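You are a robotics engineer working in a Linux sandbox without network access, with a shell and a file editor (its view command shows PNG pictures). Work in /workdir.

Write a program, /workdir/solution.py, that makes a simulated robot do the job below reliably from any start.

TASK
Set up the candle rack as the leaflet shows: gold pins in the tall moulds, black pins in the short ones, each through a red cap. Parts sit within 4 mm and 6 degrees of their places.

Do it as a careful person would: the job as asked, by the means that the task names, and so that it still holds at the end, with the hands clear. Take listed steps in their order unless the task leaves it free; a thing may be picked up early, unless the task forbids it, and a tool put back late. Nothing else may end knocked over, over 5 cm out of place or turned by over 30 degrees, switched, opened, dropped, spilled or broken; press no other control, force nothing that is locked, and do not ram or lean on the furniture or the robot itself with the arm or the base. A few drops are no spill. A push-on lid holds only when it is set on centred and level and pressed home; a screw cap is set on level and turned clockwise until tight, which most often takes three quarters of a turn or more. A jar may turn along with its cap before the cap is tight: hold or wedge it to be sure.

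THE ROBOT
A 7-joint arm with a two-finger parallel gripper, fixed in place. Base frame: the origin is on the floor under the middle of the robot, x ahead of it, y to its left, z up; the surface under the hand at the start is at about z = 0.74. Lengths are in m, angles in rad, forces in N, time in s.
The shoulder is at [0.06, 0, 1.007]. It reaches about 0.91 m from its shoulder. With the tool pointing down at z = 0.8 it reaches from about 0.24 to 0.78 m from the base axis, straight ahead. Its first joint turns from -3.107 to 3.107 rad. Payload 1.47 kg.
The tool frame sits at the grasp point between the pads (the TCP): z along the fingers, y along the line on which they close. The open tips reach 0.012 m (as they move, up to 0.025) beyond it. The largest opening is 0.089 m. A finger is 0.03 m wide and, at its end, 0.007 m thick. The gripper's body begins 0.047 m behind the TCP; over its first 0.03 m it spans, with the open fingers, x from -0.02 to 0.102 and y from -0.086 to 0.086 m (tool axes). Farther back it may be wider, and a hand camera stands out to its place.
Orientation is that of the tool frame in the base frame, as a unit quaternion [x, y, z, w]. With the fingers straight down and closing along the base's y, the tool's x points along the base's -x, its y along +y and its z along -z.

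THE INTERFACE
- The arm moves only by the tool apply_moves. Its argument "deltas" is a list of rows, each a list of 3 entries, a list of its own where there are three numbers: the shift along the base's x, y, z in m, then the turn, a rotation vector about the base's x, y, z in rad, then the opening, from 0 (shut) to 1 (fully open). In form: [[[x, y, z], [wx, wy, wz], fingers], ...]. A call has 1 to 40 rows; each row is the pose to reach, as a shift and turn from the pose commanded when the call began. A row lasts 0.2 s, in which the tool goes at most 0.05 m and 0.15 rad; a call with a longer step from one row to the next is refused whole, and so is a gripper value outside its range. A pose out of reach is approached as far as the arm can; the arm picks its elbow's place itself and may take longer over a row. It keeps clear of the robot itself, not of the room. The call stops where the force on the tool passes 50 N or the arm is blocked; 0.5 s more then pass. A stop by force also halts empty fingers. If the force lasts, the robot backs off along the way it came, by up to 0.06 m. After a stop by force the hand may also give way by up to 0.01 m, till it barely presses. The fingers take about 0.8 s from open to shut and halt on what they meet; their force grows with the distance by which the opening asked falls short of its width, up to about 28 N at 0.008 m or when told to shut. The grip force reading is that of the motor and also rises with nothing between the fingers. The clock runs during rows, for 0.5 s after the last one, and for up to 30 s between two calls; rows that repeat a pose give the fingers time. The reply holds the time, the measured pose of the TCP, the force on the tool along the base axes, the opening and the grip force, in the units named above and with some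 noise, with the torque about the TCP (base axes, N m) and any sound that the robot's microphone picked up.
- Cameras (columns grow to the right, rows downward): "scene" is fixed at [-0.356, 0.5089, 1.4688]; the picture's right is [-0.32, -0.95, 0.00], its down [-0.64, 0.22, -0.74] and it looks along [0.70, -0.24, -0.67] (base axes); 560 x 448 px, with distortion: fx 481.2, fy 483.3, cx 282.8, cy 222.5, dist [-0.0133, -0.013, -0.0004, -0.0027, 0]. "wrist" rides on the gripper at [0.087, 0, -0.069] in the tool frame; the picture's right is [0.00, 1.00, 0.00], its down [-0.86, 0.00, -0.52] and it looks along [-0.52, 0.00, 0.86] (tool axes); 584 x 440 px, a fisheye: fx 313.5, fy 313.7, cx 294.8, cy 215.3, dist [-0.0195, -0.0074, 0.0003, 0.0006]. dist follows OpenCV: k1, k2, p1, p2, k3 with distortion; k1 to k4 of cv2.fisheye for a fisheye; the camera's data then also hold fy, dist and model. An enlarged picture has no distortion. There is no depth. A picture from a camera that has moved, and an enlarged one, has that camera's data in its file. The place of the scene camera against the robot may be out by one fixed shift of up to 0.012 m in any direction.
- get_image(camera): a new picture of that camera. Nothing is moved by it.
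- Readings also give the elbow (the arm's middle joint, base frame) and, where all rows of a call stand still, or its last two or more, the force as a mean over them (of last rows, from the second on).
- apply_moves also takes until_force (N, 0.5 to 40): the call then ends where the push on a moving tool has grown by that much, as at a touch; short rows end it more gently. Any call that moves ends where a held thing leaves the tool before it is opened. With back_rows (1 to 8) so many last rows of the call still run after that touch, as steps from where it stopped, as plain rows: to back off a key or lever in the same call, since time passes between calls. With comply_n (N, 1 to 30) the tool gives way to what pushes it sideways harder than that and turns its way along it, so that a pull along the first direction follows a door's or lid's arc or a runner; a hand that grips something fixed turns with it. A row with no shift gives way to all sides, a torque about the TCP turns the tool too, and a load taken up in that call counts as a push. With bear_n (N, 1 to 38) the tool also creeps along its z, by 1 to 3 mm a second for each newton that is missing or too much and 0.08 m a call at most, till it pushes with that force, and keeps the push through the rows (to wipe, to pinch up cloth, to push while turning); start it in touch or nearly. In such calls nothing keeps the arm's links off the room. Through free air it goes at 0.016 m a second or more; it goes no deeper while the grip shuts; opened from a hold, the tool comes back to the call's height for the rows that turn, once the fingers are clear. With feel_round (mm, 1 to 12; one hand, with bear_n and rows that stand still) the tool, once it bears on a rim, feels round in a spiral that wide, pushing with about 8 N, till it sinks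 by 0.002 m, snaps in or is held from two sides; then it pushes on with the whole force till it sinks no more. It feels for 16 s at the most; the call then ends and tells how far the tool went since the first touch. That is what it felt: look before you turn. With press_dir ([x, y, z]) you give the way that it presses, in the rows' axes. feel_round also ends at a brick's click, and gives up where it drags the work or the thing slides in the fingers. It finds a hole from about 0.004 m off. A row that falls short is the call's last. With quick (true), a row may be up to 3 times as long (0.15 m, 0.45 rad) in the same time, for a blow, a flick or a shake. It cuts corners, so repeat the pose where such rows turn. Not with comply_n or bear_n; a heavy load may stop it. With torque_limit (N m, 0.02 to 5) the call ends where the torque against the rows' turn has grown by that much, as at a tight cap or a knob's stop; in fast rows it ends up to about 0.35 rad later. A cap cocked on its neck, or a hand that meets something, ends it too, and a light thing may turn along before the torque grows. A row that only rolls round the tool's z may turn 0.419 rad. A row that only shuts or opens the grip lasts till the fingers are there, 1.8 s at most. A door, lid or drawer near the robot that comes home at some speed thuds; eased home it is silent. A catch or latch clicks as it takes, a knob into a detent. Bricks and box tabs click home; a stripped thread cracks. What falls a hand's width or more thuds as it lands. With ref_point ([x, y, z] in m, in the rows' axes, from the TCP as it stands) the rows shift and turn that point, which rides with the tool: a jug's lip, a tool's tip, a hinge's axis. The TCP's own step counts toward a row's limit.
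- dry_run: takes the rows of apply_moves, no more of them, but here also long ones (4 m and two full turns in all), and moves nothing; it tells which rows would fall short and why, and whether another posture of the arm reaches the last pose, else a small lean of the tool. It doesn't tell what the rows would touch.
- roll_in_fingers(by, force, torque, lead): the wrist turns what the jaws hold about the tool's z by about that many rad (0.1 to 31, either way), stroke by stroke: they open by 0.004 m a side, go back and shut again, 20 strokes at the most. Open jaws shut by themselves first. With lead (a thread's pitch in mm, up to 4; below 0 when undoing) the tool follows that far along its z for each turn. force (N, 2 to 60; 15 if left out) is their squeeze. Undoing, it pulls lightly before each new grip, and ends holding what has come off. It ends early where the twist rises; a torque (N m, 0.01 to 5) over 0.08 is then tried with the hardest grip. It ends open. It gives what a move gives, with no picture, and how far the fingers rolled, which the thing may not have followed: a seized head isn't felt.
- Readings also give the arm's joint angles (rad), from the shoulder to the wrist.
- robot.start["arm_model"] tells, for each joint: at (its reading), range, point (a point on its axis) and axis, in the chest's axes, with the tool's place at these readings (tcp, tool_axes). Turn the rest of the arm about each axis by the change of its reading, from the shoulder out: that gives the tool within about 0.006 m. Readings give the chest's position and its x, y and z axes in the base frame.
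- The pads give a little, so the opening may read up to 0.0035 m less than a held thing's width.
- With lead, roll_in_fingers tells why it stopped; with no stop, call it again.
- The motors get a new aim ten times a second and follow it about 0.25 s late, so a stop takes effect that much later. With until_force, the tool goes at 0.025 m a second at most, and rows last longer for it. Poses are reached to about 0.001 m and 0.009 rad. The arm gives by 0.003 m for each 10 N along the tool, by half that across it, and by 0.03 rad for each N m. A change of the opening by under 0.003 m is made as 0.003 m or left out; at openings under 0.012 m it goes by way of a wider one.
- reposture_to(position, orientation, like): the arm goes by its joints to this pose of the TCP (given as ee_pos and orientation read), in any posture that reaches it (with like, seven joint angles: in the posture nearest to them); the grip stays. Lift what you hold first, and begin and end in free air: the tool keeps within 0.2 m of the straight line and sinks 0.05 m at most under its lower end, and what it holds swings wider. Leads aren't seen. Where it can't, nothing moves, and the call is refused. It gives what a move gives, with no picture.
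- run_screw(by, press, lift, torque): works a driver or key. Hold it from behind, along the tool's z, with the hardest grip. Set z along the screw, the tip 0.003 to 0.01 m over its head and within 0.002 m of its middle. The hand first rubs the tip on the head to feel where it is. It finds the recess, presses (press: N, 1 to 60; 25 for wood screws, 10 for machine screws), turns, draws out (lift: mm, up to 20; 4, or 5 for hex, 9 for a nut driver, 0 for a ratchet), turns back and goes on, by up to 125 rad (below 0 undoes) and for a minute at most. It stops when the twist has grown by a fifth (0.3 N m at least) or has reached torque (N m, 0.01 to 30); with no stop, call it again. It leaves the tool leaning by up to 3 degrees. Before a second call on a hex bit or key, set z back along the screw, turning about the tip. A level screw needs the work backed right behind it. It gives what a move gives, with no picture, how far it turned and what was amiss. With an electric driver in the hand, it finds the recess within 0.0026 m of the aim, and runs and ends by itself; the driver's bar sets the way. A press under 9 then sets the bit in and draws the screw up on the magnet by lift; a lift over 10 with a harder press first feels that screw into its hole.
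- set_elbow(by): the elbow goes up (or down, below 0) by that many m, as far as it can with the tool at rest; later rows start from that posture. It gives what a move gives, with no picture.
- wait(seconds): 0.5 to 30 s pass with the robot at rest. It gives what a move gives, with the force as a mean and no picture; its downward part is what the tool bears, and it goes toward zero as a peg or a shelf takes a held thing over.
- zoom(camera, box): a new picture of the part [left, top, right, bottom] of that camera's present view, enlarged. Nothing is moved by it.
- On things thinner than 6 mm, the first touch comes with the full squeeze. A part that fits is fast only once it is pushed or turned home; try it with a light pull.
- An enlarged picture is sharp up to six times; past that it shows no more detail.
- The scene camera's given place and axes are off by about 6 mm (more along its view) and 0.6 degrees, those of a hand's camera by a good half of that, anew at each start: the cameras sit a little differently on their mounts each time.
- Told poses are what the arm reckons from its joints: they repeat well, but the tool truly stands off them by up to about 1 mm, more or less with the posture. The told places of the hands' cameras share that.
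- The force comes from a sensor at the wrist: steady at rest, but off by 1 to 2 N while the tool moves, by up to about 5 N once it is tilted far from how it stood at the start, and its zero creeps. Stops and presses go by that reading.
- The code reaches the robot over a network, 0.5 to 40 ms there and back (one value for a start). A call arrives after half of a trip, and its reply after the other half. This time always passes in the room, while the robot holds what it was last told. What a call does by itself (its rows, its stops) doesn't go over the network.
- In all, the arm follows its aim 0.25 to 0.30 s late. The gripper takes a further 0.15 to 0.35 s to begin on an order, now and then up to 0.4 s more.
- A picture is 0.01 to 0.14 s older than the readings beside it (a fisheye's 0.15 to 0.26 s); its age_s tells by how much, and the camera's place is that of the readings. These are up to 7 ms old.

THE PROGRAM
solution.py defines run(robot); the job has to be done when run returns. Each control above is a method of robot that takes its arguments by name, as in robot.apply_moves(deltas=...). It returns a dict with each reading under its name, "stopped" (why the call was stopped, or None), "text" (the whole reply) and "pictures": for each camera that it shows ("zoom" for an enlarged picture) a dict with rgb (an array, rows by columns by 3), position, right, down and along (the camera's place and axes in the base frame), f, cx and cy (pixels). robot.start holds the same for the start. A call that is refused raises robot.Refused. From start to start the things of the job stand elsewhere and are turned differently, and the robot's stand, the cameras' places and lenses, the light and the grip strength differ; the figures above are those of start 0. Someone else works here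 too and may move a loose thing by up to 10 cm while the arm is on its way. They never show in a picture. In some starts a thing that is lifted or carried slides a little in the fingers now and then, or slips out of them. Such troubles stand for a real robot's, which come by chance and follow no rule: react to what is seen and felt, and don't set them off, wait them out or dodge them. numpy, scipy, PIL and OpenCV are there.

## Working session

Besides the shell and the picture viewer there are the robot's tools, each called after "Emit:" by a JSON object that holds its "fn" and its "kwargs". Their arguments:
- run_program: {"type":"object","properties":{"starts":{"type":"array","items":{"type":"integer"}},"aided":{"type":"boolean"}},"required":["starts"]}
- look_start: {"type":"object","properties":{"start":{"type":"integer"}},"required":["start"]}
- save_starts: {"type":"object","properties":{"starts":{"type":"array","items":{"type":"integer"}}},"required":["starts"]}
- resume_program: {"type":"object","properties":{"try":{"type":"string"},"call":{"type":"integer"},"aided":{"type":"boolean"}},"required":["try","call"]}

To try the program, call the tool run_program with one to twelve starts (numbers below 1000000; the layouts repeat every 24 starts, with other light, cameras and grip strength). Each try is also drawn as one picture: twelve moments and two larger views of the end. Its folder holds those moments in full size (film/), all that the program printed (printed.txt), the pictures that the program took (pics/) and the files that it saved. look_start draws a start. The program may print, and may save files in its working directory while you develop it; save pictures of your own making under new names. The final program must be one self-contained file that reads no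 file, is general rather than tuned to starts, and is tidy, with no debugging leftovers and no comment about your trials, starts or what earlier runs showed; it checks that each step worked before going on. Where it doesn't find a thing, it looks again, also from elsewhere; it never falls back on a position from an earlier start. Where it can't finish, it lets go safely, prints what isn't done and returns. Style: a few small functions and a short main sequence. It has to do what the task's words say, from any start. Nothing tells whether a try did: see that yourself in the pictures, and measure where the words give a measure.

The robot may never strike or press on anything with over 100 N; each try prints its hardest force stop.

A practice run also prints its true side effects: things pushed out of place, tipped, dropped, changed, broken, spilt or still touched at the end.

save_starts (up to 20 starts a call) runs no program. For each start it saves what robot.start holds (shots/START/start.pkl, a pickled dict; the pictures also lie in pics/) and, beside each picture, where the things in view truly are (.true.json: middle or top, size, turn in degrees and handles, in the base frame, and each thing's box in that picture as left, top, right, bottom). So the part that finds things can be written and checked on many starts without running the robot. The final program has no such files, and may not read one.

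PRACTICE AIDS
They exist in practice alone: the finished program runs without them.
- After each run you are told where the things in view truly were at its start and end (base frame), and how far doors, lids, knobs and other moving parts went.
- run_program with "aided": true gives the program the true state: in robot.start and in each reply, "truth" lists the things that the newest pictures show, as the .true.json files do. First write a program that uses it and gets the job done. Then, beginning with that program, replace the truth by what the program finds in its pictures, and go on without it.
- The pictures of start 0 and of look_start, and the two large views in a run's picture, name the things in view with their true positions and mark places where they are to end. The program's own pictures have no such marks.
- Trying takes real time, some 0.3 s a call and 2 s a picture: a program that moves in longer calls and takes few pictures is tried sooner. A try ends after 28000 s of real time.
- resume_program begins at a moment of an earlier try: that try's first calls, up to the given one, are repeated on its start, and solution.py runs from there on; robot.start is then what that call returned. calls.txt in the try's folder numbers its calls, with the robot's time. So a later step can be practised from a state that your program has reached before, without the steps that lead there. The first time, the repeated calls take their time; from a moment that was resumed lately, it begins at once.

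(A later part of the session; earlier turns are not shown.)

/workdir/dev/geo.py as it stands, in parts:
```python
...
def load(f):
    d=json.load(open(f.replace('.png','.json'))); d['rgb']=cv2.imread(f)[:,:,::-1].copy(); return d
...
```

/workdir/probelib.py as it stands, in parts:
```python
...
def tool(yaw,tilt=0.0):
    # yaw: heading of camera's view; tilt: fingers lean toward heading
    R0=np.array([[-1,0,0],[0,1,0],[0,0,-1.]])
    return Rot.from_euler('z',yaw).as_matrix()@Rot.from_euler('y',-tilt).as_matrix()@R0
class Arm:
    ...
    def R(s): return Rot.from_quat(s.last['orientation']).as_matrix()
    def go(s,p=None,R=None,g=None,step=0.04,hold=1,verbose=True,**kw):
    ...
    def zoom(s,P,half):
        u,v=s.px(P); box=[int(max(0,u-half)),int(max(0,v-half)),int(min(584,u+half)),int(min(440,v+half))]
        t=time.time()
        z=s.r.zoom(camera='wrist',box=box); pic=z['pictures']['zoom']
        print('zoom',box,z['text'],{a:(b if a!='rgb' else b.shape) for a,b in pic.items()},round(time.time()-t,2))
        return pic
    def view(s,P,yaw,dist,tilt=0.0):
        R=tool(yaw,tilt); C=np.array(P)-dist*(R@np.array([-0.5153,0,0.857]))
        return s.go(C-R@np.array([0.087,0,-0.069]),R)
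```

View /workdir/m.png

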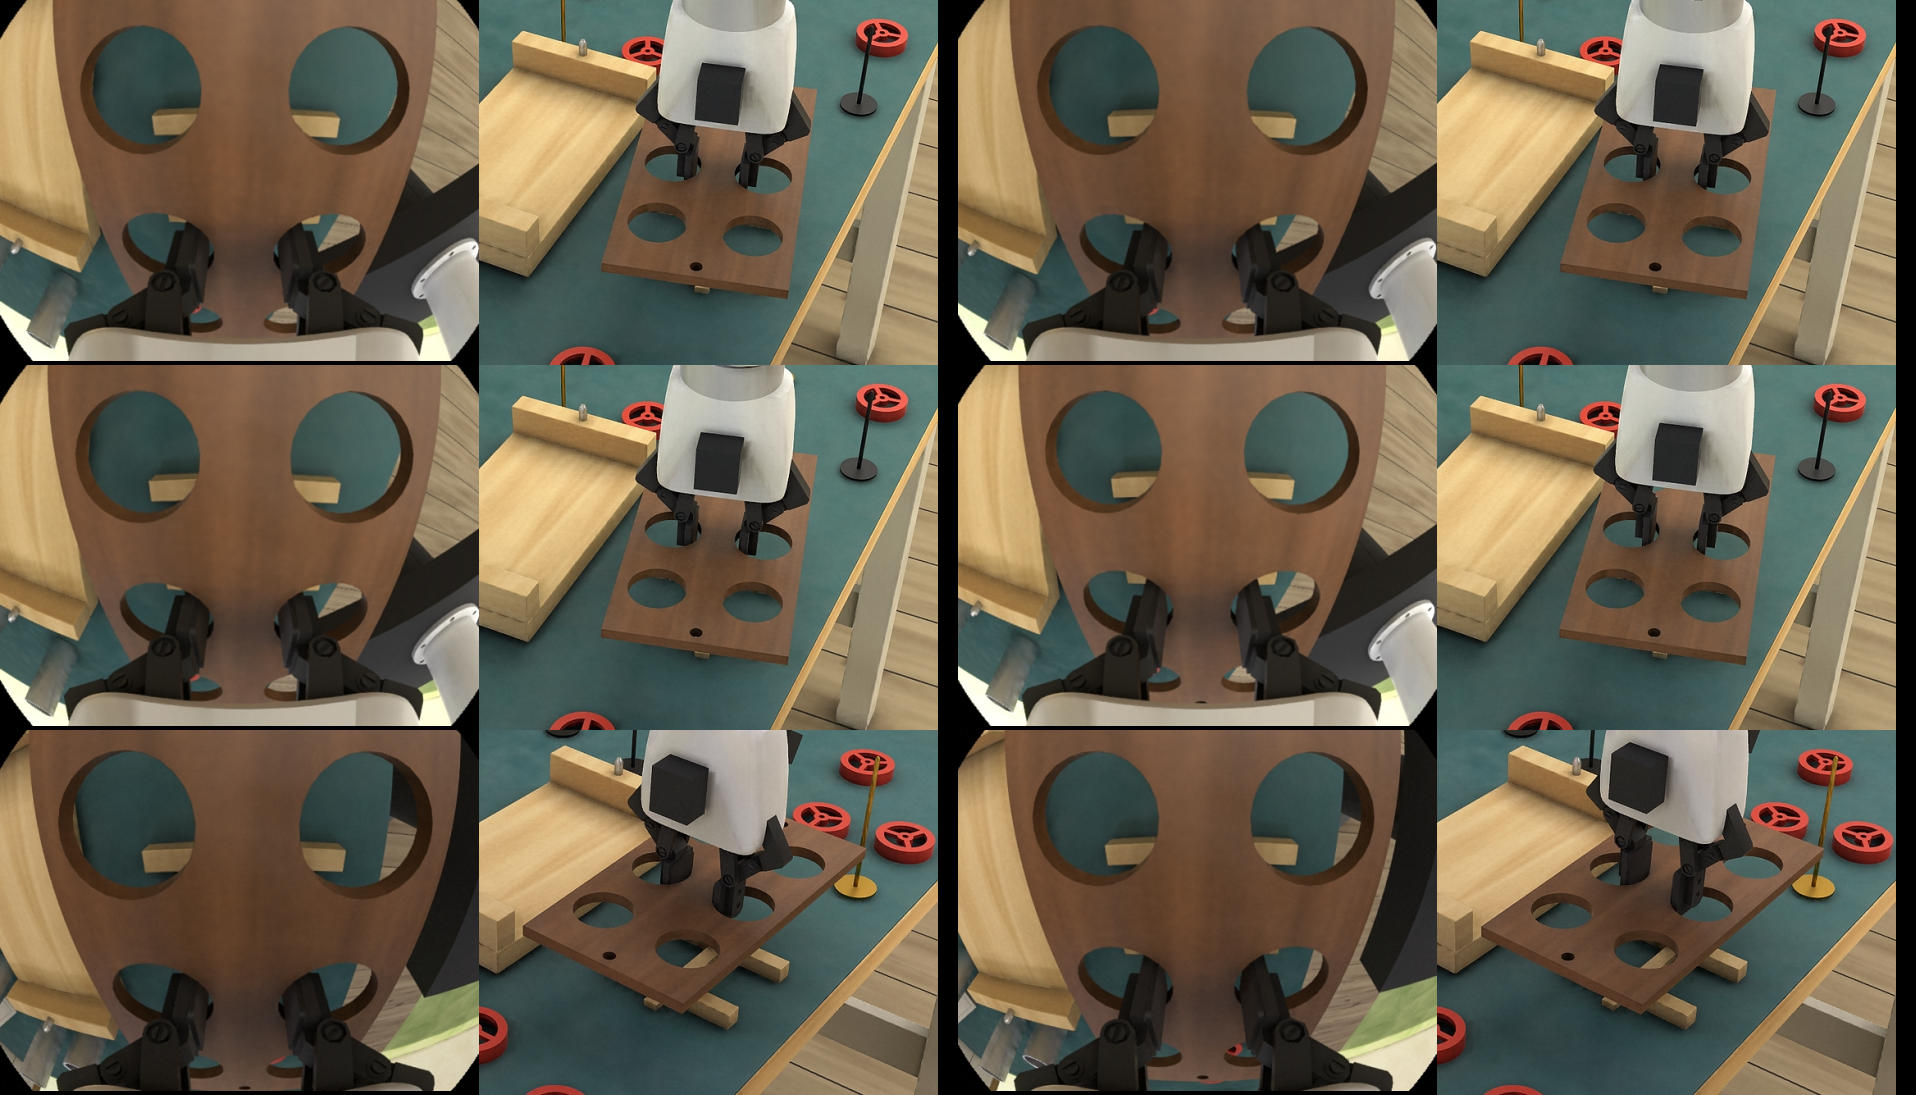

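```bash
cd /workdir; ls -l --time-style=full-iso runs/007_start*/calls.txt runs/007_start*/pics/000_scene.png; cat > dev/az.py <<'E'
import json,pickle,numpy as np,cv2
for s in range(12):
    T={}
    for c in ['scene','wrist']:
        for t in json.load(open(f'shots/{s}/pics/000_{c}.true.json'))['things']: T[(t['name'],tuple(t['centre']))]=t
    az=[np.degrees(np.arctan2(t['centre'][1],t['centre'][0]-0.06)) for t in T.values()]
    c=pickle.load(open(f'shots/{s}/start.pkl','rb'))['pictures']['scene']
    A=np.radians(np.arange(-130,131,5)); R=np.arange(0.3,0.75,0.02)
    P=np.stack([0.06+R[None]*np.cos(A[:,None]),R[None]*np.sin(A[:,None]),np.full((len(A),len(R)),0.74)],-1)-c['position']
    z=P@c['along']; u=c['cx']+c['f']*(P@c['right'])/z; v=c['cy']+c['f']*(P@c['down'])/z
    im=cv2.remap(c['rgb'].astype(np.float32),u.astype(np.float32),v.astype(np.float32),cv2.INTER_LINEAR)
    teal=(np.minimum(im[...,1],im[...,2])-im[...,0])/(im.sum(-1)+1)>0.04
    ok=teal.mean(1)>0.2
    print(s,round(min(az)),round(az[0]),round(max(az)),'mat',np.degrees(A[ok]).min().round(),np.degrees(A[ok]).max().round(),np.median(im[teal],0))
E
python3 dev/az.py
cat probelib.py > solution.py; cat >> solution.py <<'E'
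def run(robot):
    a=Arm(robot)
    T={t['name']:t for t in robot.start['truth']}
    P=np.array(T['hole plate']['centre'])+[0,0,0.005]
    K=np.array(T['candle rack']['centre']); az0=np.radians((T['candle rack']['yaw']+180)%180-90)
    first=True
    for d in (-62,-31,0,31,62):
        az=az0+np.radians(d); p=[0.06+0.52*np.cos(az),0.52*np.sin(az),1.07]; R=tool(az+np.pi,np.radians(-22))
        if first:
            a.last=robot.reposture_to(position=p,orientation=list(Rot.from_matrix(R).as_quat()),like=[az,0,0,1.8,0,1.0,0]); first=False; print(a.last['joint angles'])
        a.go(p,R,hold=3); print(a.last['joint angles'])
        robot.get_image(camera='wrist')
    az=np.arctan2(P[1],P[0]-0.06)
    a.go([0.06+0.45*np.cos(az),0.45*np.sin(az),1.05],tool(az+np.pi))
    for d,dist,tilt in [(0,0.3,-25),(60,0.28,0),(120,0.29,0),(0,0.27,0),(-60,0.28,0),(-120,0.29,0)]:
        a.view(P,az+np.pi+np.radians(d),dist,np.radians(tilt)); a.last=robot.wait(seconds=0.5); print(a.last['joint angles'])
        a.zoom(P,150)
E
```

```text
-rw-r--r-- 1 agent agent    965 1970-01-01 00:00:00.000000000 +0000 runs/007_start0/calls.txt
-rw-r--r-- 1 agent agent 382451 1970-01-01 00:00:00.000000000 +0000 runs/007_start0/pics/000_scene.png
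-rw-r--r-- 1 agent agent    965 1970-01-01 00:00:00.000000000 +0000 runs/007_start4/calls.txt
-rw-r--r-- 1 agent agent 374413 1970-01-01 00:00:00.000000000 +0000 runs/007_start4/pics/000_scene.png
0 -12 33 84 mat -20.0 100.0 [68.751465 97.05713  94.228516]
1 -5 32 92 mat -20.0 100.0 [65.45117 94.47949 94.375  ]
2 3 39 88 mat -10.0 100.0 [ 69.34375  100.61719   99.828125]
3 -54 3 69 mat -65.0 75.0 [66.43555  89.515625 87.99805 ]
4 -37 5 62 mat -60.0 60.0 [58.023438 82.06592  80.87793 ]
5 -64 -24 39 mat -75.0 50.0 [60.234375 85.91211  84.68555 ]
6 -50 2 52 mat -70.0 65.0 [70.09473 93.53125 91.0625 ]
7 -57 1 44 mat -70.0 60.0 [56.34668  79.828125 79.78418 ]
8 -11 33 99 mat -15.0 105.0 [57.23828 85.08887 81.86719]
9 -72 -19 65 mat -75.0 60.0 [46.6875   71.63281  74.052734]
10 -11 36 95 mat -20.0 95.0 [ 75.71973 106.8125  104.28125]
11 -5 39 97 mat -20.0 110.0 [55.67578  82.229004 80.86719 ]
```

Emit:
{"fn": "run_program", "kwargs": {"starts": [0,1,2,3,4,5,6,7,8,9,10,11], "aided": true}}

```text
start 0: the program ran to its end; ended at 41 s after 30 calls; force stops 0; side effects: none; picture: runs/008_start0/film.png
truly, at the start (base frame, m): candle rack middle [0.506, 0.293, 0.775], turned -45.0 degrees; hole plate middle [0.356, 0.171, 0.758], turned -31.0 degrees; tall candle mould middle [0.205, 0.489, 0.795], turned -135.0 degrees; long wick pin middle [0.663, 0.207, 0.805], turned -157.0 degrees; centring cap middle [0.114, 0.483, 0.746], turned -147.0 degrees; tall candle mould middle [0.65, 0.384, 0.795], turned -141.0 degrees; long wick pin middle [0.697, 0.322, 0.805], turned 81.0 degrees; centring cap middle [0.157, 0.637, 0.746], turned -41.0 degrees; tall candle mould middle [0.328, 0.486, 0.795], turned -162.0 degrees; long wick pin middle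 [0.668, -0.034, 0.805], turned -139.0 degrees; centring cap middle [0.244, 0.326, 0.746], turned -32.0 degrees; short candle mould middle [0.505, 0.492, 0.776], turned -160.0 degrees; short wick pin middle [0.531, 0.029, 0.786], turned -147.0 degrees; centring cap middle [0.585, -0.113, 0.746], turned 111.0 degrees; short candle mould middle [0.438, 0.529, 0.776], turned -65.0 degrees; short wick pin middle [0.494, -0.04, 0.786], turned -10.0 degrees
truly, at the end (base frame, m): candle rack middle [0.506, 0.293, 0.775], turned -45.0 degrees; hole plate middle [0.356, 0.171, 0.758], turned -31.0 degrees; tall candle mould middle [0.205, 0.489, 0.795], turned -135.0 degrees; long wick pin middle [0.663, 0.207, 0.805], turned -157.0 degrees; centring cap middle [0.114, 0.483, 0.746], turned -147.0 degrees; tall candle mould middle [0.65, 0.384, 0.795], turned -141.0 degrees; long wick pin middle [0.697, 0.322, 0.805], turned 81.0 degrees; centring cap middle [0.157, 0.637, 0.746], turned -41.0 degrees; tall candle mould middle [0.328, 0.486, 0.795], turned -162.0 degrees; long wick pin middle [0.668, -0.034, 0.805], turned -139.0 degrees; centring cap middle [0.244, 0.326, 0.746], turned -32.0 degrees; short candle mould middle [0.505, 0.492, 0.776], turned -160.0 degrees; short wick pin middle [0.531, 0.029, 0.786], turned -147.0 degrees; centring cap middle [0.585, -0.113, 0.746], turned 111.0 degrees; short candle mould middle [0.438, 0.529, 0.776], turned -65.0 degrees; short wick pin middle [0.494, -0.04, 0.786], turned -10.0 degrees
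4 -0.0003] t 24.8 F [0.0, 0.1, -0.2] w 0.0888 0.0 None [] 0.7
[0.731, -0.284, -0.07, 2.431, -0.023, 0.995, -0.894]
zoom [145, 64, 445, 364] 1.61 times; it has an f, cx and cy of its own {'position': array([0.3562, 0.3153, 1.0029]), 'right': array([ 1.    , -0.001 , -0.0026]), 'down': array([ 5.000e-04, -8.563e-01,  5.164e-01]), 'along': array([-0.0028, -0.5164, -0.8563]), 'f': 505.9, 'cx': 291.4, 'cy': 294.8, 'age_s': 0.24, 'rgb': (584, 584, 3)} 0.76
go [0.3019 0.2022 0.9425] err [-0.12  0.3   0.27] [ 0.0028 -0.0049 -0.0025] t 28.3 F [0.3, -0.1, 0.3] w 0.0888 0.1 None [] 0.59
[0.92, -0.525, -0.202, 2.59, -0.115, 1.066, -1.817]
zoom [144, 65, 444, 365] 1.62 times; it has an f, cx and cy of its own {'position': array([0.2271, 0.2465, 1.0113]), 'right': array([0.5026, 0.8644, 0.0043]), 'down': array([ 0.7389, -0.4322,  0.5169]), 'along': array([ 0.4487, -0.2566, -0.856 ]), 'f': 506.4, 'cx': 293.8, 'cy': 292.6, 'age_s': 0.231, 'rgb': (584, 584, 3)} 1.09
go [0.4011 0.1971 0.9254] err [ 0.36 -0.48 -0.29] [-0.0005  0.0019  0.002 ] t 33.1 F [0.1, 0.1, 0.1] w 0.0888 0.1 None [] 1.11
[0.527, -0.201, -0.003, 2.381, 0.0, 0.963, -0.003]
zoom [143, 65, 443, 365] 1.61 times; it has an f, cx and cy of its own {'position': array([0.4764, 0.2409, 0.9933]), 'right': array([ 0.5034, -0.864 , -0.0013]), 'down': array([-0.738 , -0.4309,  0.5193]), 'along': array([-0.4492, -0.2604, -0.8546]), 'f': 505.6, 'cx': 296.0, 'cy': 292.6, 'age_s': 0.25, 'rgb': (584, 584, 3)} 1.03
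go [0.4056 0.1424 0.934 ] err [-0.62  0.63  0.04] [ 0.0033 -0.003   0.0014] t 36.5 F [0.2, 0.0, 0.0] w 0.0888 0.0 None [] 0.69
[0.347, -0.286, 0.044, 2.435, 0.016, 0.991, 0.899]
zoom [145, 64, 445, 364] 1.61 times; it has an f, cx and cy of its own {'position': array([0.4805, 0.1003, 1.0023]), 'right': array([-0.4971, -0.8677, -0.0024]), 'down': array([-0.7426,  0.424 ,  0.5185]), 'along': array([-0.4488,  0.2595, -0.8551]), 'f': 505.9, 'cx': 291.4, 'cy': 294.8, 'age_s': 0.251, 'rgb': (584, 584, 3)} 1.38
go [0.356  0.1086 0.9425] err [ 0.18 -0.36  0.37] [-0.0014 -0.0014 -0.0031] t 40.0 F [0.1, 0.2, -0.1] w 0.0888 0.1 None [] 0.72
[0.194, -0.517, 0.145, 2.588, 0.079, 1.066, 1.854]
zoom [145, 65, 445, 365] 1.62 times; it has an f, cx and cy of its own {'position': array([0.3562, 0.0222, 1.0117]), 'right': array([-1.e+00,  1.e-03, -7.e-04]), 'down': array([5.000e-04, 8.568e-01, 5.157e-01]), 'along': array([ 0.0011,  0.5157, -0.8568]), 'f': 506.4, 'cx': 291.3, 'cy': 292.6, 'age_s': 0.242, 'rgb': (584, 584, 3)} 1.15

start 1: the program ran to its end; ended at 42 s after 30 calls; force stops 0; side effects: none; picture: runs/008_start1/film.png
truly, at the start (base frame, m): candle rack middle [0.579, 0.32, 0.775], turned 140.0 degrees; hole plate middle [0.379, 0.171, 0.758], turned -44.0 degrees; tall candle mould middle [0.407, 0.458, 0.795], turned -113.0 degrees; long wick pin middle [0.506, 0.028, 0.805], turned 79.0 degrees; centring cap middle [0.042, 0.48, 0.746], turned -72.0 degrees; tall candle mould middle [0.397, 0.62, 0.795], turned -113.0 degrees; long wick pin middle [0.738, 0.015, 0.805], turned -103.0 degrees; centring cap middle [0.191, 0.418, 0.746], turned 125.0 degrees; tall candle mould middle [0.186, 0.574, 0.795], turned 98.0 degrees; long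 wick pin middle [0.757, 0.084, 0.805], turned 144.0 degrees; centring cap middle [0.134, 0.357, 0.746], turned -39.0 degrees; short candle mould middle [0.458, 0.54, 0.776], turned 29.0 degrees; short wick pin middle [0.516, 0.197, 0.786], turned -108.0 degrees; centring cap middle [0.63, -0.042, 0.746], turned -43.0 degrees; short candle mould middle [0.245, 0.632, 0.776], turned 83.0 degrees; short wick pin middle [0.817, -0.068, 0.786], turned 129.0 degrees
truly, at the end (base frame, m): candle rack middle [0.579, 0.32, 0.775], turned 140.0 degrees; hole plate middle [0.379, 0.171, 0.758], turned -44.0 degrees; tall candle mould middle [0.407, 0.458, 0.795], turned -113.0 degrees; long wick pin middle [0.506, 0.028, 0.805], turned 79.0 degrees; centring cap middle [0.042, 0.48, 0.746], turned -72.0 degrees; tall candle mould middle [0.397, 0.62, 0.795], turned -113.0 degrees; long wick pin middle [0.738, 0.015, 0.805], turned -103.0 degrees; centring cap middle [0.191, 0.418, 0.746], turned 125.0 degrees; tall candle mould middle [0.186, 0.574, 0.795], turned 98.0 degrees; long wick pin middle [0.757, 0.084, 0.805], turned 144.0 degrees; centring cap middle [0.134, 0.357, 0.746], turned -39.0 degrees; short candle mould middle [0.458, 0.54, 0.776], turned 29.0 degrees; short wick pin middle [0.516, 0.197, 0.786], turned -108.0 degrees; centring cap middle [0.63, -0.042, 0.746], turned -43.0 degrees; short candle mould middle [0.245, 0.632, 0.776], turned 83.0 degrees; short wick pin middle [0.817, -0.068, 0.786], turned 129.0 degrees
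4  0.0014  0.0004] t 25.6 F [0.0, 0.1, -0.1] w 0.0888 0.0 None [] 0.7
[1.169, -0.25, -0.524, 2.365, -0.148, 0.998, -0.799]
zoom [145, 64, 445, 364] 1.61 times; it has an f, cx and cy of its own {'position': array([0.3825, 0.3148, 1.0025]), 'right': array([ 0.9995, -0.0321, -0.0025]), 'down': array([-0.0261, -0.8542,  0.5193]), 'along': array([-0.0188, -0.5189, -0.8547]), 'f': 505.9, 'cx': 291.4, 'cy': 294.8, 'age_s': 0.185, 'rgb': (584, 584, 3)} 0.81
go [0.3259 0.2039 0.9425] err [0.26 0.09 0.07] [-0.0008  0.0044  0.0002] t 29.1 F [-0.2, 0.0, -0.1] w 0.0888 0.1 None [] 0.68
[1.311, -0.524, -0.599, 2.517, -0.319, 1.096, -1.656]
zoom [145, 65, 445, 365] 1.62 times; it has an f, cx and cy of its own {'position': array([0.253 , 0.2497, 1.0115]), 'right': array([ 0.5284,  0.849 , -0.0056]), 'down': array([ 0.73  , -0.4508,  0.5137]), 'along': array([ 0.4337, -0.2755, -0.8579]), 'f': 506.4, 'cx': 291.3, 'cy': 292.6, 'age_s': 0.203, 'rgb': (584, 584, 3)} 0.95
go [0.4249 0.1956 0.9254] err [ 0.35 -0.33 -0.09] [ 0.0024 -0.0015  0.0008] t 33.9 F [-0.2, -0.1, 0.0] w 0.0888 0.0 None [] 1.03
[0.962, -0.152, -0.459, 2.314, -0.079, 0.962, 0.056]
zoom [144, 65, 444, 365] 1.62 times; it has an f, cx and cy of its own {'position': array([0.5012, 0.2359, 0.9942]), 'right': array([ 0.4756, -0.8797, -0.0024]), 'down': array([-0.7527, -0.4083,  0.5166]), 'along': array([-0.4553, -0.2439, -0.8563]), 'f': 506.4, 'cx': 293.8, 'cy': 292.6, 'age_s': 0.208, 'rgb': (584, 584, 3)} 1.3
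go [0.4277 0.1408 0.934 ] err [-0.28  0.29  0.34] [-0.0019  0.0005 -0.0023] t 37.4 F [0.0, 0.1, 0.0] w 0.0888 0.1 None [] 0.73
[0.831, -0.237, -0.443, 2.365, -0.12, 0.997, 1.021]
zoom [144, 64, 444, 364] 1.61 times; it has an f, cx and cy of its own {'position': array([0.5007, 0.0951, 1.0029]), 'right': array([-0.5271, -0.8499,  0.0027]), 'down': array([-0.7262,  0.452 ,  0.5179]), 'along': array([-0.4414,  0.2709, -0.8555]), 'f': 505.6, 'cx': 293.8, 'cy': 294.8, 'age_s': 0.193, 'rgb': (584, 584, 3)} 1.48
go [0.377  0.1086 0.9425] err [ 0.47 -0.19  0.57] [ 0.0043  0.0013 -0.0024] t 40.8 F [-0.1, 0.0, 0.1] w 0.0888 0.0 None [] 0.72
[0.627, -0.45, -0.276, 2.529, -0.133, 1.052, 2.046]
zoom [145, 64, 445, 364] 1.61 times; it has an f, cx and cy of its own {'position': array([0.3747, 0.0215, 1.0114]), 'right': array([-0.9995,  0.0319,  0.0037]), 'down': array([0.0292, 0.8544, 0.5187]), 'along': array([ 0.0134,  0.5185, -0.8549]), 'f': 505.9, 'cx': 291.4, 'cy': 294.8, 'age_s': 0.202, 'rgb': (584, 584, 3)} 1.24

start 2: the program ran to its end; ended at 40 s after 30 calls; force stops 0; side effects: none; picture: runs/008_start2/film.png
truly, at the start (base frame, m): candle rack middle [0.502, 0.353, 0.775], turned -46.0 degrees; hole plate middle [0.358, 0.231, 0.758], turned -52.0 degrees; tall candle mould middle [0.322, 0.664, 0.795], turned 7.0 degrees; long wick pin middle [0.623, 0.149, 0.805], turned 66.0 degrees; centring cap middle [0.206, 0.452, 0.746], turned -54.0 degrees; tall candle mould middle [0.345, 0.467, 0.795], turned -55.0 degrees; long wick pin middle [0.799, 0.159, 0.805], turned -21.0 degrees; centring cap middle [0.089, 0.669, 0.746], turned 58.0 degrees; tall candle mould middle [0.251, 0.389, 0.795], turned 150.0 degrees; long wick pin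 middle [0.824, 0.252, 0.805], turned -36.0 degrees; centring cap middle [0.137, 0.519, 0.746], turned 61.0 degrees; short candle mould middle [0.204, 0.577, 0.776], turned 124.0 degrees; short wick pin middle [0.594, 0.42, 0.786], turned -72.0 degrees; centring cap middle [0.803, 0.036, 0.746], turned 116.0 degrees; short candle mould middle [0.202, 0.694, 0.776], turned -163.0 degrees; short wick pin middle [0.727, 0.252, 0.786], turned 89.0 degrees
truly, at the end (base frame, m): candle rack middle [0.502, 0.353, 0.775], turned -46.0 degrees; hole plate middle [0.358, 0.231, 0.758], turned -52.0 degrees; tall candle mould middle [0.322, 0.664, 0.795], turned 7.0 degrees; long wick pin middle [0.623, 0.149, 0.805], turned 66.0 degrees; centring cap middle [0.206, 0.452, 0.746], turned -54.0 degrees; tall candle mould middle [0.345, 0.467, 0.795], turned -55.0 degrees; long wick pin middle [0.799, 0.159, 0.805], turned -21.0 degrees; centring cap middle [0.089, 0.669, 0.746], turned 58.0 degrees; tall candle mould middle [0.251, 0.389, 0.795], turned 150.0 degrees; long wick pin middle [0.824, 0.252, 0.805], turned -36.0 degrees; centring cap middle [0.137, 0.519, 0.746], turned 61.0 degrees; short candle mould middle [0.204, 0.577, 0.776], turned 124.0 degrees; short wick pin middle [0.594, 0.42, 0.786], turned -72.0 degrees; centring cap middle [0.803, 0.036, 0.746], turned 116.0 degrees; short candle mould middle [0.202, 0.694, 0.776], turned -163.0 degrees; short wick pin middle [0.727, 0.252, 0.786], turned 89.0 degrees
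0.0013 -0.0042] t 23.7 F [-0.2, -0.1, 0.2] w 0.0888 0.1 None [] 0.74
[0.698, -0.166, 0.082, 2.323, 0.017, 0.983, -0.934]
zoom [145, 66, 445, 366] 1.61 times; it has an f, cx and cy of its own {'position': array([0.3378, 0.3738, 1.0022]), 'right': array([0.9915, 0.13  , 0.003 ]), 'down': array([ 0.1098, -0.8496,  0.5159]), 'along': array([ 0.0697, -0.5112, -0.8566]), 'f': 506.3, 'cx': 291.4, 'cy': 290.1, 'age_s': 0.224, 'rgb': (584, 584, 3)} 1.17
go [0.3002 0.2546 0.9425] err [ 0.6  -0.41  0.17] [0.0004 0.002  0.0036] t 27.1 F [-0.1, 0.0, -0.1] w 0.0888 0.0 None [] 0.52
[0.827, -0.377, -0.014, 2.487, -0.003, 1.033, -1.941]
zoom [144, 64, 444, 364] 1.61 times; it has an f, cx and cy of its own {'position': array([0.2203, 0.2869, 1.0116]), 'right': array([ 3.767e-01,  9.264e-01, -9.000e-04]), 'down': array([ 0.7935, -0.3222,  0.5162]), 'along': array([ 0.4779, -0.1952, -0.8565]), 'f': 505.6, 'cx': 293.8, 'cy': 294.8, 'age_s': 0.215, 'rgb': (584, 584, 3)} 0.95
go [0.3992 0.2629 0.9254] err [0.3  0.56 0.11] [0.0057 0.0019 0.0024] t 31.9 F [-0.4, -0.2, 0.2] w 0.0888 0.0 None [] 0.95
[0.525, -0.086, 0.131, 2.26, 0.021, 0.965, -0.019]
zoom [146, 65, 446, 365] 1.61 times; it has an f, cx and cy of its own {'position': array([0.4671, 0.3166, 0.994 ]), 'right': array([ 0.6148, -0.7887, -0.0043]), 'down': array([-0.6741, -0.5283,  0.5163]), 'along': array([-0.4095, -0.3145, -0.8565]), 'f': 506.1, 'cx': 289.0, 'cy': 292.6, 'age_s': 0.203, 'rgb': (584, 584, 3)} 0.85
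go [0.411  0.2093 0.934 ] err [-0.33 -0.34 -0.16] [-0.0035  0.0027  0.0012] t 35.3 F [-0.2, -0.1, 0.3] w 0.0888 0.1 None [] 0.63
[0.403, -0.162, 0.131, 2.314, 0.024, 0.993, 0.904]
zoom [143, 64, 443, 364] 1.61 times; it has an f, cx and cy of its own {'position': array([0.4908, 0.1767, 1.0022]), 'right': array([-0.3771, -0.9261,  0.0046]), 'down': array([-0.7915,  0.3248,  0.5178]), 'along': array([-0.481 ,  0.1916, -0.8556]), 'f': 505.6, 'cx': 296.0, 'cy': 294.8, 'age_s': 0.195, 'rgb': (584, 584, 3)} 0.82
go [0.3665 0.1691 0.9425] err [ 0.45 -0.64 -0.33] [ 0.0015 -0.0013 -0.0042] t 38.7 F [-0.4, -0.2, -0.1] w 0.0888 0.1 None [] 0.69
[0.311, -0.387, 0.178, 2.491, 0.08, 1.031, 1.871]
zoom [145, 65, 445, 365] 1.62 times; it has an f, cx and cy of its own {'position': array([0.3774, 0.0824, 1.0106]), 'right': array([-0.9912, -0.1319, -0.0017]), 'down': array([-0.1137,  0.8478,  0.518 ]), 'along': array([-0.0668,  0.5137, -0.8554]), 'f': 506.4, 'cx': 291.3, 'cy': 292.6, 'age_s': 0.21, 'rgb': (584, 584, 3)} 0.76

start 3: the program ran to its end; ended at 40 s after 30 calls; force stops 0; side effects: none; picture: runs/008_start3/film.png
truly, at the start (base frame, m): candle rack middle [0.471, 0.018, 0.775], turned -99.0 degrees; hole plate middle [0.279, 0.072, 0.758], turned -85.0 degrees; tall candle mould middle [0.636, 0.29, 0.795], turned -172.0 degrees; long wick pin middle [0.463, -0.213, 0.805], turned 51.0 degrees; centring cap middle [0.282, 0.46, 0.746], turned 168.0 degrees; tall candle mould middle [0.535, 0.343, 0.795], turned 157.0 degrees; long wick pin middle [0.359, -0.259, 0.805], turned 143.0 degrees; centring cap middle [0.498, 0.248, 0.746], turned -94.0 degrees; tall candle mould middle [0.463, 0.469, 0.795], turned 112.0 degrees; long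 wick pin middle [0.555, -0.289, 0.805], turned 151.0 degrees; centring cap middle [0.37, 0.529, 0.746], turned -138.0 degrees; short candle mould middle [0.3, 0.357, 0.776], turned 148.0 degrees; short wick pin middle [0.583, -0.368, 0.786], turned -66.0 degrees; centring cap middle [0.254, -0.269, 0.746], turned -146.0 degrees; short candle mould middle [0.271, 0.538, 0.776], turned 25.0 degrees; short wick pin middle [0.275, -0.146, 0.786], turned -168.0 degrees
truly, at the end (base frame, m): candle rack middle [0.471, 0.018, 0.775], turned -99.0 degrees; hole plate middle [0.279, 0.072, 0.758], turned -85.0 degrees; tall candle mould middle [0.636, 0.29, 0.795], turned -172.0 degrees; long wick pin middle [0.463, -0.213, 0.805], turned 51.0 degrees; centring cap middle [0.282, 0.46, 0.746], turned 168.0 degrees; tall candle mould middle [0.535, 0.343, 0.795], turned 157.0 degrees; long wick pin middle [0.359, -0.259, 0.805], turned 143.0 degrees; centring cap middle [0.498, 0.248, 0.746], turned -94.0 degrees; tall candle mould middle [0.463, 0.469, 0.795], turned 112.0 degrees; long wick pin middle [0.555, -0.289, 0.805], turned 151.0 degrees; centring cap middle [0.37, 0.529, 0.746], turned -138.0 degrees; short candle mould middle [0.3, 0.357, 0.776], turned 148.0 degrees; short wick pin middle [0.583, -0.368, 0.786], turned -66.0 degrees; centring cap middle [0.254, -0.269, 0.746], turned -146.0 degrees; short candle mould middle [0.271, 0.538, 0.776], turned 25.0 degrees; short wick pin middle [0.275, -0.146, 0.786], turned -168.0 degrees
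.0013 -0.0022] t 23.5 F [-0.1, 0.2, 0.1] w 0.0888 0.0 None [] 0.7
[0.145, -0.761, 0.326, 2.742, 0.248, 1.147, -1.08]
zoom [146, 65, 446, 365] 1.61 times; it has an f, cx and cy of its own {'position': array([0.3083, 0.2133, 1.0024]), 'right': array([ 0.9776, -0.2104, -0.0022]), 'down': array([-0.1791, -0.8376,  0.5161]), 'along': array([-0.1104, -0.5041, -0.8565]), 'f': 506.1, 'cx': 289.0, 'cy': 292.6, 'age_s': 0.207, 'rgb': (584, 584, 3)} 1.28
go [0.2325 0.1136 0.9425] err [ 0.94 -0.02 -0.13] [ 0.0037 -0.0014  0.0083] t 27.0 F [-0.2, 0.2, 0.0] w 0.0888 0.0 None [] 0.61
[0.469, -1.014, 0.093, 2.855, 0.082, 1.299, -1.923]
zoom [142, 64, 442, 364] 1.61 times; it has an f, cx and cy of its own {'position': array([0.168 , 0.1709, 1.011 ]), 'right': array([0.6632, 0.7484, 0.0015]), 'down': array([ 0.6404, -0.5685,  0.5164]), 'along': array([ 0.3874, -0.3416, -0.8563]), 'f': 504.9, 'cx': 298.4, 'cy': 294.8, 'age_s': 0.217, 'rgb': (584, 584, 3)} 0.9
go [0.3285 0.0883 0.9254] err [-0.12 -0.28  0.41] [ 0.0059  0.0009 -0.0064] t 32.0 F [-0.2, 0.1, 0.0] w 0.0888 0.0 None [] 0.98
[-0.209, -0.705, 0.482, 2.705, 0.349, 1.11, -0.304]
zoom [145, 64, 445, 364] 1.61 times; it has an f, cx and cy of its own {'position': array([0.4106, 0.1146, 0.9942]), 'right': array([ 0.3046, -0.9525, -0.0048]), 'down': array([-0.814 , -0.2629,  0.5179]), 'along': array([-0.4946, -0.1538, -0.8554]), 'f': 505.9, 'cx': 291.4, 'cy': 294.8, 'age_s': 0.209, 'rgb': (584, 584, 3)} 1.0
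go [0.3217 0.0338 0.934 ] err [-0.4   0.48 -0.06] [ 0.0019 -0.0007  0.002 ] t 35.5 F [-0.3, 0.1, 0.1] w 0.0888 0.1 None [] 0.59
[-0.305, -0.778, 0.391, 2.737, 0.298, 1.161, 0.585]
zoom [144, 64, 444, 364] 1.61 times; it has an f, cx and cy of its own {'position': array([ 0.3864, -0.0229,  1.0026]), 'right': array([-6.663e-01, -7.457e-01,  6.000e-04]), 'down': array([-0.6377,  0.5703,  0.5178]), 'along': array([-0.3864,  0.3447, -0.8555]), 'f': 505.6, 'cx': 293.8, 'cy': 294.8, 'age_s': 0.229, 'rgb': (584, 584, 3)} 1.18
go [0.2662 0.0109 0.9425] err [-0.03 -0.38 -0.03] [ 0.0031  0.0025 -0.0066] t 38.9 F [0.1, 0.5, 0.1] w 0.0888 0.1 None [] 0.67
[-0.342, -1.056, 0.321, 2.841, 0.286, 1.347, 1.536]
zoom [144, 65, 444, 365] 1.62 times; it has an f, cx and cy of its own {'position': array([ 0.2484, -0.0738,  1.0112]), 'right': array([-0.9771,  0.2128,  0.0049]), 'down': array([0.1847, 0.8359, 0.5169]), 'along': array([ 0.106,  0.506, -0.856]), 'f': 506.4, 'cx': 293.8, 'cy': 292.6, 'age_s': 0.216, 'rgb': (584, 584, 3)} 1.33

start 4: the program ran to its end; ended at 39 s after 30 calls; force stops 0; side effects: none; picture: runs/008_start4/film.png
truly, at the start (base frame, m): candle rack middle [0.56, 0.045, 0.775], turned -93.0 degrees; hole plate middle [0.379, 0.075, 0.758], turned -92.0 degrees; tall candle mould middle [0.67, 0.271, 0.795], turned 25.0 degrees; long wick pin middle [0.687, -0.349, 0.805], turned 34.0 degrees; centring cap middle [0.362, 0.282, 0.746], turned 139.0 degrees; tall candle mould middle [0.694, 0.154, 0.795], turned 105.0 degrees; long wick pin middle [0.5, -0.234, 0.805], turned -55.0 degrees; centring cap middle [0.463, 0.249, 0.746], turned -179.0 degrees; tall candle mould middle [0.344, 0.526, 0.795], turned 142.0 degrees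; long wick pin middle [0.331, -0.111, 0.805], turned -65.0 degrees; centring cap middle [0.374, 0.386, 0.746], turned 75.0 degrees; short candle mould middle [0.584, 0.256, 0.776], turned 136.0 degrees; short wick pin middle [0.704, -0.195, 0.786], turned 158.0 degrees; centring cap middle [0.326, -0.199, 0.746], turned 4.0 degrees; short candle mould middle [0.525, 0.436, 0.776], turned 154.0 degrees; short wick pin middle [0.6, -0.17, 0.786], turned -165.0 degrees
truly, at the end (base frame, m): candle rack middle [0.56, 0.045, 0.775], turned -93.0 degrees; hole plate middle [0.379, 0.075, 0.758], turned -92.0 degrees; tall candle mould middle [0.67, 0.271, 0.795], turned 25.0 degrees; long wick pin middle [0.687, -0.349, 0.805], turned 34.0 degrees; centring cap middle [0.362, 0.282, 0.746], turned 139.0 degrees; tall candle mould middle [0.694, 0.154, 0.795], turned 105.0 degrees; long wick pin middle [0.5, -0.234, 0.805], turned -55.0 degrees; centring cap middle [0.463, 0.249, 0.746], turned -179.0 degrees; tall candle mould middle [0.344, 0.526, 0.795], turned 142.0 degrees; long wick pin middle [0.331, -0.111, 0.805], turned -65.0 degrees; centring cap middle [0.374, 0.386, 0.746], turned 75.0 degrees; short candle mould middle [0.584, 0.256, 0.776], turned 136.0 degrees; short wick pin middle [0.704, -0.195, 0.786], turned 158.0 degrees; centring cap middle [0.326, -0.199, 0.746], turned 4.0 degrees; short candle mould middle [0.525, 0.436, 0.776], turned 154.0 degrees; short wick pin middle [0.6, -0.17, 0.786], turned -165.0 degrees
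[-0.006  -0.002   0.0089] t 22.9 F [0.3, -0.2, -0.2] w 0.0888 0.0 None [] 0.7
[-0.042, -0.363, 0.389, 2.473, 0.154, 1.011, -1.04]
zoom [143, 64, 443, 364] 1.61 times; it has an f, cx and cy of its own {'position': array([0.4195, 0.2142, 1.0031]), 'right': array([ 0.9593, -0.2823,  0.0039]), 'down': array([-0.2432, -0.8191,  0.5197]), 'along': array([-0.1435, -0.4995, -0.8544]), 'f': 505.6, 'cx': 296.0, 'cy': 294.8, 'age_s': 0.169, 'rgb': (584, 584, 3)} 0.68
go [0.3362 0.1205 0.9425] err [-0.13  0.01  0.17] [0.0061 0.0039 0.0036] t 26.3 F [0.1, 0.0, 0.1] w 0.0888 0.0 None [] 0.71
[0.195, -0.578, 0.192, 2.625, 0.126, 1.091, -2.028]
zoom [144, 66, 444, 366] 1.61 times; it has an f, cx and cy of its own {'position': array([0.277 , 0.1835, 1.0118]), 'right': array([0.7278, 0.6858, 0.0018]), 'down': array([ 0.5895, -0.6269,  0.5095]), 'along': array([ 0.3506, -0.3698, -0.8604]), 'f': 506.1, 'cx': 293.8, 'cy': 290.1, 'age_s': 0.161, 'rgb': (584, 584, 3)} 0.74
go [0.4297 0.0869 0.9254] err [-0.45 -0.23  0.11] [0.0053 0.0067 0.0037] t 31.1 F [0.2, 0.0, 0.0] w 0.0888 0.1 None [] 0.99
[-0.288, -0.283, 0.49, 2.423, 0.166, 0.983, -0.141]
zoom [145, 63, 445, 363] 1.61 times; it has an f, cx and cy of its own {'position': array([0.5139, 0.1068, 0.9936]), 'right': array([ 0.2326, -0.9725, -0.0079]), 'down': array([-0.8288, -0.2026,  0.5216]), 'along': array([-0.5089, -0.1148, -0.8531]), 'f': 505.1, 'cx': 291.4, 'cy': 297.2, 'age_s': 0.176, 'rgb': (584, 584, 3)} 0.81
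go [0.4182 0.0333 0.934 ] err [ 0.26  0.04 -0.26] [-0.0018  0.0008 -0.0045] t 34.5 F [0.4, -0.1, 0.2] w 0.0888 0.2 None [] 0.64
[-0.508, -0.391, 0.562, 2.468, 0.239, 1.025, 0.712]
zoom [145, 65, 445, 365] 1.62 times; it has an f, cx and cy of its own {'position': array([ 0.4778, -0.0292,  1.0021]), 'right': array([-0.7301, -0.6833,  0.001 ]), 'down': array([-0.5841,  0.6249,  0.5181]), 'along': array([-0.3547,  0.3778, -0.8553]), 'f': 506.4, 'cx': 291.3, 'cy': 292.6, 'age_s': 0.168, 'rgb': (584, 584, 3)} 0.75
go [0.361  0.0152 0.9425] err [ 0.11 -0.62 -0.83] [ 0.0016  0.0012 -0.0011] t 38.1 F [0.1, 0.0, 0.4] w 0.0888 0.1 None [] 0.82
[-0.496, -0.639, 0.489, 2.616, 0.318, 1.127, 1.63]
zoom [144, 65, 444, 365] 1.62 times; it has an f, cx and cy of its own {'position': array([ 0.3363, -0.0679,  1.0103]), 'right': array([-0.9576,  0.2883,  0.0028]), 'down': array([0.2477, 0.8177, 0.5196]), 'along': array([ 0.1474,  0.4982, -0.8544]), 'f': 506.4, 'cx': 293.8, 'cy': 292.6, 'age_s': 0.183, 'rgb': (584, 584, 3)} 0.67

start 5: the program ran to its end; ended at 40 s after 30 calls; force stops 0; side effects: none; picture: runs/008_start5/film.png
truly, at the start (base frame, m): candle rack middle [0.555, -0.221, 0.775], turned -119.0 degrees; hole plate middle [0.333, -0.208, 0.758], turned -92.0 degrees; tall candle mould middle [0.42, -0.025, 0.795], turned -163.0 degrees; long wick pin middle [0.39, -0.494, 0.805], turned -54.0 degrees; centring cap middle [0.612, 0.016, 0.746], turned 156.0 degrees; tall candle mould middle [0.451, 0.199, 0.795], turned 16.0 degrees; long wick pin middle [0.379, -0.408, 0.805], turned 32.0 degrees; centring cap middle [0.519, 0.029, 0.746], turned -19.0 degrees; tall candle mould middle [0.587, 0.193, 0.795], turned -71.0 degrees;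 long wick pin middle [0.544, -0.556, 0.805], turned -128.0 degrees; centring cap middle [0.293, 0.186, 0.746], turned 25.0 degrees; short candle mould middle [0.304, 0.045, 0.776], turned 139.0 degrees; short wick pin middle [0.365, -0.612, 0.786], turned 123.0 degrees; centring cap middle [0.444, -0.678, 0.746], turned 113.0 degrees; short candle mould middle [0.652, 0.105, 0.776], turned 64.0 degrees; short wick pin middle [0.633, -0.425, 0.786], turned -60.0 degrees
truly, at the end (base frame, m): candle rack middle [0.555, -0.221, 0.775], turned -119.0 degrees; hole plate middle [0.333, -0.208, 0.758], turned -92.0 degrees; tall candle mould middle [0.42, -0.025, 0.795], turned -163.0 degrees; long wick pin middle [0.39, -0.494, 0.805], turned -54.0 degrees; centring cap middle [0.612, 0.016, 0.746], turned 156.0 degrees; tall candle mould middle [0.451, 0.199, 0.795], turned 16.0 degrees; long wick pin middle [0.379, -0.408, 0.805], turned 32.0 degrees; centring cap middle [0.519, 0.029, 0.746], turned -19.0 degrees; tall candle mould middle [0.587, 0.193, 0.795], turned -71.0 degrees; long wick pin middle [0.544, -0.556, 0.805], turned -128.0 degrees; centring cap middle [0.293, 0.186, 0.746], turned 25.0 degrees; short candle mould middle [0.304, 0.045, 0.776], turned 139.0 degrees; short wick pin middle [0.365, -0.612, 0.786], turned 123.0 degrees; centring cap middle [0.444, -0.678, 0.746], turned 113.0 degrees; short candle mould middle [0.652, 0.105, 0.776], turned 64.0 degrees; short wick pin middle [0.633, -0.425, 0.786], turned -60.0 degrees
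 0.1] w 0.0889 0.0 None [] 0.69
[0.113, -0.337, -0.595, 2.421, -0.22, 1.014, -0.737]
zoom [144, 65, 444, 365] 1.62 times; it has an f, cx and cy of its own {'position': array([ 0.4659, -0.1518,  1.003 ]), 'right': array([ 3.887e-01, -9.214e-01, -3.000e-04]), 'down': array([-0.7888, -0.3329,  0.5167]), 'along': array([-0.4762, -0.2006, -0.8562]), 'f': 506.4, 'cx': 293.8, 'cy': 292.6, 'age_s': 0.212, 'rgb': (584, 584, 3)} 0.97
go [ 0.3409 -0.1461  0.9425] err [-0.64 -0.53  0.17] [ 0.0028 -0.0002  0.003 ] t 27.7 F [0.2, 0.2, 0.0] w 0.0889 0.0 None [] 0.68
[0.255, -0.646, -0.656, 2.567, -0.414, 1.147, -1.562]
zoom [145, 64, 445, 364] 1.61 times; it has an f, cx and cy of its own {'position': array([ 0.3511, -0.0601,  1.0111]), 'right': array([ 0.9922, -0.1247, -0.0013]), 'down': array([-0.1062, -0.85  ,  0.516 ]), 'along': array([-0.0655, -0.5119, -0.8565]), 'f': 505.9, 'cx': 291.4, 'cy': 294.8, 'age_s': 0.209, 'rgb': (584, 584, 3)} 0.67
go [ 0.3745 -0.2396  0.9254] err [ 0.33  0.29 -0.49] [ 0.0076 -0.0026 -0.0025] t 32.4 F [-0.6, 0.2, 0.4] w 0.0889 0.1 None [] 1.04
[-0.108, -0.227, -0.524, 2.375, -0.129, 0.969, 0.103]
zoom [147, 65, 447, 365] 1.61 times; it has an f, cx and cy of its own {'position': array([ 0.4433, -0.2917,  0.9935]), 'right': array([-0.6053, -0.7959, -0.0071]), 'down': array([-0.6829,  0.5147,  0.5184]), 'along': array([-0.4089,  0.3186, -0.8551]), 'f': 505.5, 'cx': 286.6, 'cy': 292.5, 'age_s': 0.223, 'rgb': (584, 584, 3)} 0.91
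go [ 0.3257 -0.2648  0.934 ] err [-0.52 -0.38  0.14] [-0.0026  0.003  -0.0013] t 35.8 F [0.0, 0.3, -0.1] w 0.0889 0.2 None [] 0.66
[-0.325, -0.307, -0.433, 2.424, -0.157, 1.004, 1.044]
zoom [143, 66, 443, 366] 1.61 times; it has an f, cx and cy of its own {'position': array([ 0.3146, -0.3503,  1.0026]), 'right': array([-0.992 ,  0.1264,  0.0039]), 'down': array([0.1104, 0.8504, 0.5145]), 'along': array([ 0.0617,  0.5107, -0.8576]), 'f': 505.6, 'cx': 296.1, 'cy': 290.1, 'age_s': 0.22, 'rgb': (584, 584, 3)} 1.03
go [ 0.2754 -0.2321  0.9425] err [ 0.    0.39 -0.23] [ 0.0086 -0.0023 -0.0017] t 39.1 F [-0.1, 0.3, 0.5] w 0.0889 0.2 None [] 0.64
[-0.536, -0.52, -0.264, 2.581, -0.141, 1.073, 2.047]
zoom [143, 64, 443, 364] 1.61 times; it has an f, cx and cy of its own {'position': array([ 0.1953, -0.2652,  1.0102]), 'right': array([-0.3862,  0.9224,  0.0071]), 'down': array([0.7889, 0.3263, 0.5207]), 'along': array([ 0.478 ,  0.2067, -0.8537]), 'f': 505.6, 'cx': 296.0, 'cy': 294.8, 'age_s': 0.228, 'rgb': (584, 584, 3)} 0.95

start 6: the program ran to its end; ended at 41 s after 30 calls; force stops 0; side effects: none; picture: runs/008_start6/film.png
truly, at the start (base frame, m): candle rack middle [0.51, 0.018, 0.775], turned -90.0 degrees; hole plate middle [0.311, 0.005, 0.758], turned -90.0 degrees; tall candle mould middle [0.641, 0.146, 0.795], turned 80.0 degrees; long wick pin middle [0.559, -0.164, 0.805], turned 159.0 degrees; centring cap middle [0.454, 0.506, 0.746], turned 173.0 degrees; tall candle mould middle [0.464, 0.342, 0.795], turned -114.0 degrees; long wick pin middle [0.631, -0.064, 0.805], turned -72.0 degrees; centring cap middle [0.404, 0.208, 0.746], turned -86.0 degrees; tall candle mould middle [0.539, 0.46, 0.795], turned 11.0 degrees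; long wick pin middle [0.4, -0.406, 0.805], turned 171.0 degrees; centring cap middle [0.312, 0.187, 0.746], turned -175.0 degrees; short candle mould middle [0.325, 0.283, 0.776], turned 69.0 degrees; short wick pin middle [0.522, -0.349, 0.786], turned -129.0 degrees; centring cap middle [0.398, -0.314, 0.746], turned -176.0 degrees; short candle mould middle [0.555, 0.359, 0.776], turned 76.0 degrees; short wick pin middle [0.337, -0.208, 0.786], turned 124.0 degrees
truly, at the end (base frame, m): candle rack middle [0.51, 0.018, 0.775], turned -90.0 degrees; hole plate middle [0.311, 0.005, 0.758], turned -90.0 degrees; tall candle mould middle [0.641, 0.146, 0.795], turned 80.0 degrees; long wick pin middle [0.559, -0.164, 0.805], turned 159.0 degrees; centring cap middle [0.454, 0.506, 0.746], turned 173.0 degrees; tall candle mould middle [0.464, 0.342, 0.795], turned -114.0 degrees; long wick pin middle [0.631, -0.064, 0.805], turned -72.0 degrees; centring cap middle [0.404, 0.208, 0.746], turned -86.0 degrees; tall candle mould middle [0.539, 0.46, 0.795], turned 11.0 degrees; long wick pin middle [0.4, -0.406, 0.805], turned 171.0 degrees; centring cap middle [0.312, 0.187, 0.746], turned -175.0 degrees; short candle mould middle [0.325, 0.283, 0.776], turned 69.0 degrees; short wick pin middle [0.522, -0.349, 0.786], turned -129.0 degrees; centring cap middle [0.398, -0.314, 0.746], turned -176.0 degrees; short candle mould middle [0.555, 0.359, 0.776], turned 76.0 degrees; short wick pin middle [0.337, -0.208, 0.786], turned 124.0 degrees
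 [0.1, 0.0, -0.1] w 0.0889 0.1 None [] 0.76
[0.028, -0.634, 0.155, 2.688, 0.103, 1.087, -0.963]
zoom [145, 64, 445, 364] 1.61 times; it has an f, cx and cy of its own {'position': array([0.3813, 0.1315, 1.0025]), 'right': array([ 0.8754, -0.4833, -0.0051]), 'down': array([-0.4102, -0.7486,  0.5208]), 'along': array([-0.2555, -0.4539, -0.8537]), 'f': 505.9, 'cx': 291.4, 'cy': 294.8, 'age_s': 0.203, 'rgb': (584, 584, 3)} 0.73
go [0.2787 0.0584 0.9425] err [-0.21 -0.14 -0.63] [-0.002  -0.0035  0.0034] t 28.1 F [0.4, 0.1, 0.2] w 0.0889 0.1 None [] 0.67
[0.302, -0.911, -0.033, 2.817, -0.031, 1.234, -1.824]
zoom [144, 64, 444, 364] 1.61 times; it has an f, cx and cy of its own {'position': array([0.2337, 0.1326, 1.0104]), 'right': array([ 8.554e-01,  5.179e-01, -6.000e-04]), 'down': array([ 0.4428, -0.7308,  0.5195]), 'along': array([ 0.2686, -0.4446, -0.8545]), 'f': 505.6, 'cx': 293.8, 'cy': 294.8, 'age_s': 0.205, 'rgb': (584, 584, 3)} 0.72
go [0.3631 0.006  0.9254] err [-0.22 -0.34  0.21] [0.     0.     0.0041] t 32.9 F [-0.1, -0.1, 0.0] w 0.0889 0.0 None [] 0.96
[-0.309, -0.565, 0.307, 2.656, 0.188, 1.037, -0.159]
zoom [144, 64, 444, 364] 1.61 times; it has an f, cx and cy of its own {'position': array([0.45  , 0.007 , 0.9942]), 'right': array([ 1.470e-02, -9.999e-01,  9.000e-04]), 'down': array([-0.8551, -0.0121,  0.5183]), 'along': array([-0.5182, -0.0083, -0.8552]), 'f': 505.6, 'cx': 293.8, 'cy': 294.8, 'age_s': 0.197, 'rgb': (584, 584, 3)} 0.99
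go [ 0.3406 -0.044   0.934 ] err [-0.32  0.33  0.34] [-0.002  -0.0035  0.0006] t 36.4 F [0.2, 0.1, -0.1] w 0.0889 0.0 None [] 0.63
[-0.501, -0.667, 0.319, 2.691, 0.218, 1.1, 0.677]
zoom [144, 65, 444, 365] 1.62 times; it has an f, cx and cy of its own {'position': array([ 0.3859, -0.1174,  1.003 ]), 'right': array([-0.8546, -0.5193,  0.0011]), 'down': array([-0.4446,  0.7327,  0.5153]), 'along': array([-0.2684,  0.4399, -0.857 ]), 'f': 506.4, 'cx': 293.8, 'cy': 292.6, 'age_s': 0.209, 'rgb': (584, 584, 3)} 0.74
go [ 0.2809 -0.0497  0.9425] err [-0.56  0.08 -0.73] [-0.0021 -0.0082 -0.0038] t 40.1 F [0.3, -0.1, 0.0] w 0.0889 0.1 None [] 0.81
[-0.339, -0.92, 0.101, 2.819, 0.086, 1.236, 1.772]
zoom [145, 65, 445, 365] 1.62 times; it has an f, cx and cy of its own {'position': array([ 0.2386, -0.1254,  1.0103]), 'right': array([-0.8747,  0.4846, -0.0044]), 'down': array([0.4129, 0.7499, 0.5168]), 'along': array([ 0.2537,  0.4503, -0.8561]), 'f': 506.4, 'cx': 291.3, 'cy': 292.6, 'age_s': 0.211, 'rgb': (584, 584, 3)} 0.71

start 7: the program ran to its end; ended at 40 s after 30 calls; force stops 0; side effects: none; picture: runs/008_start7/film.png
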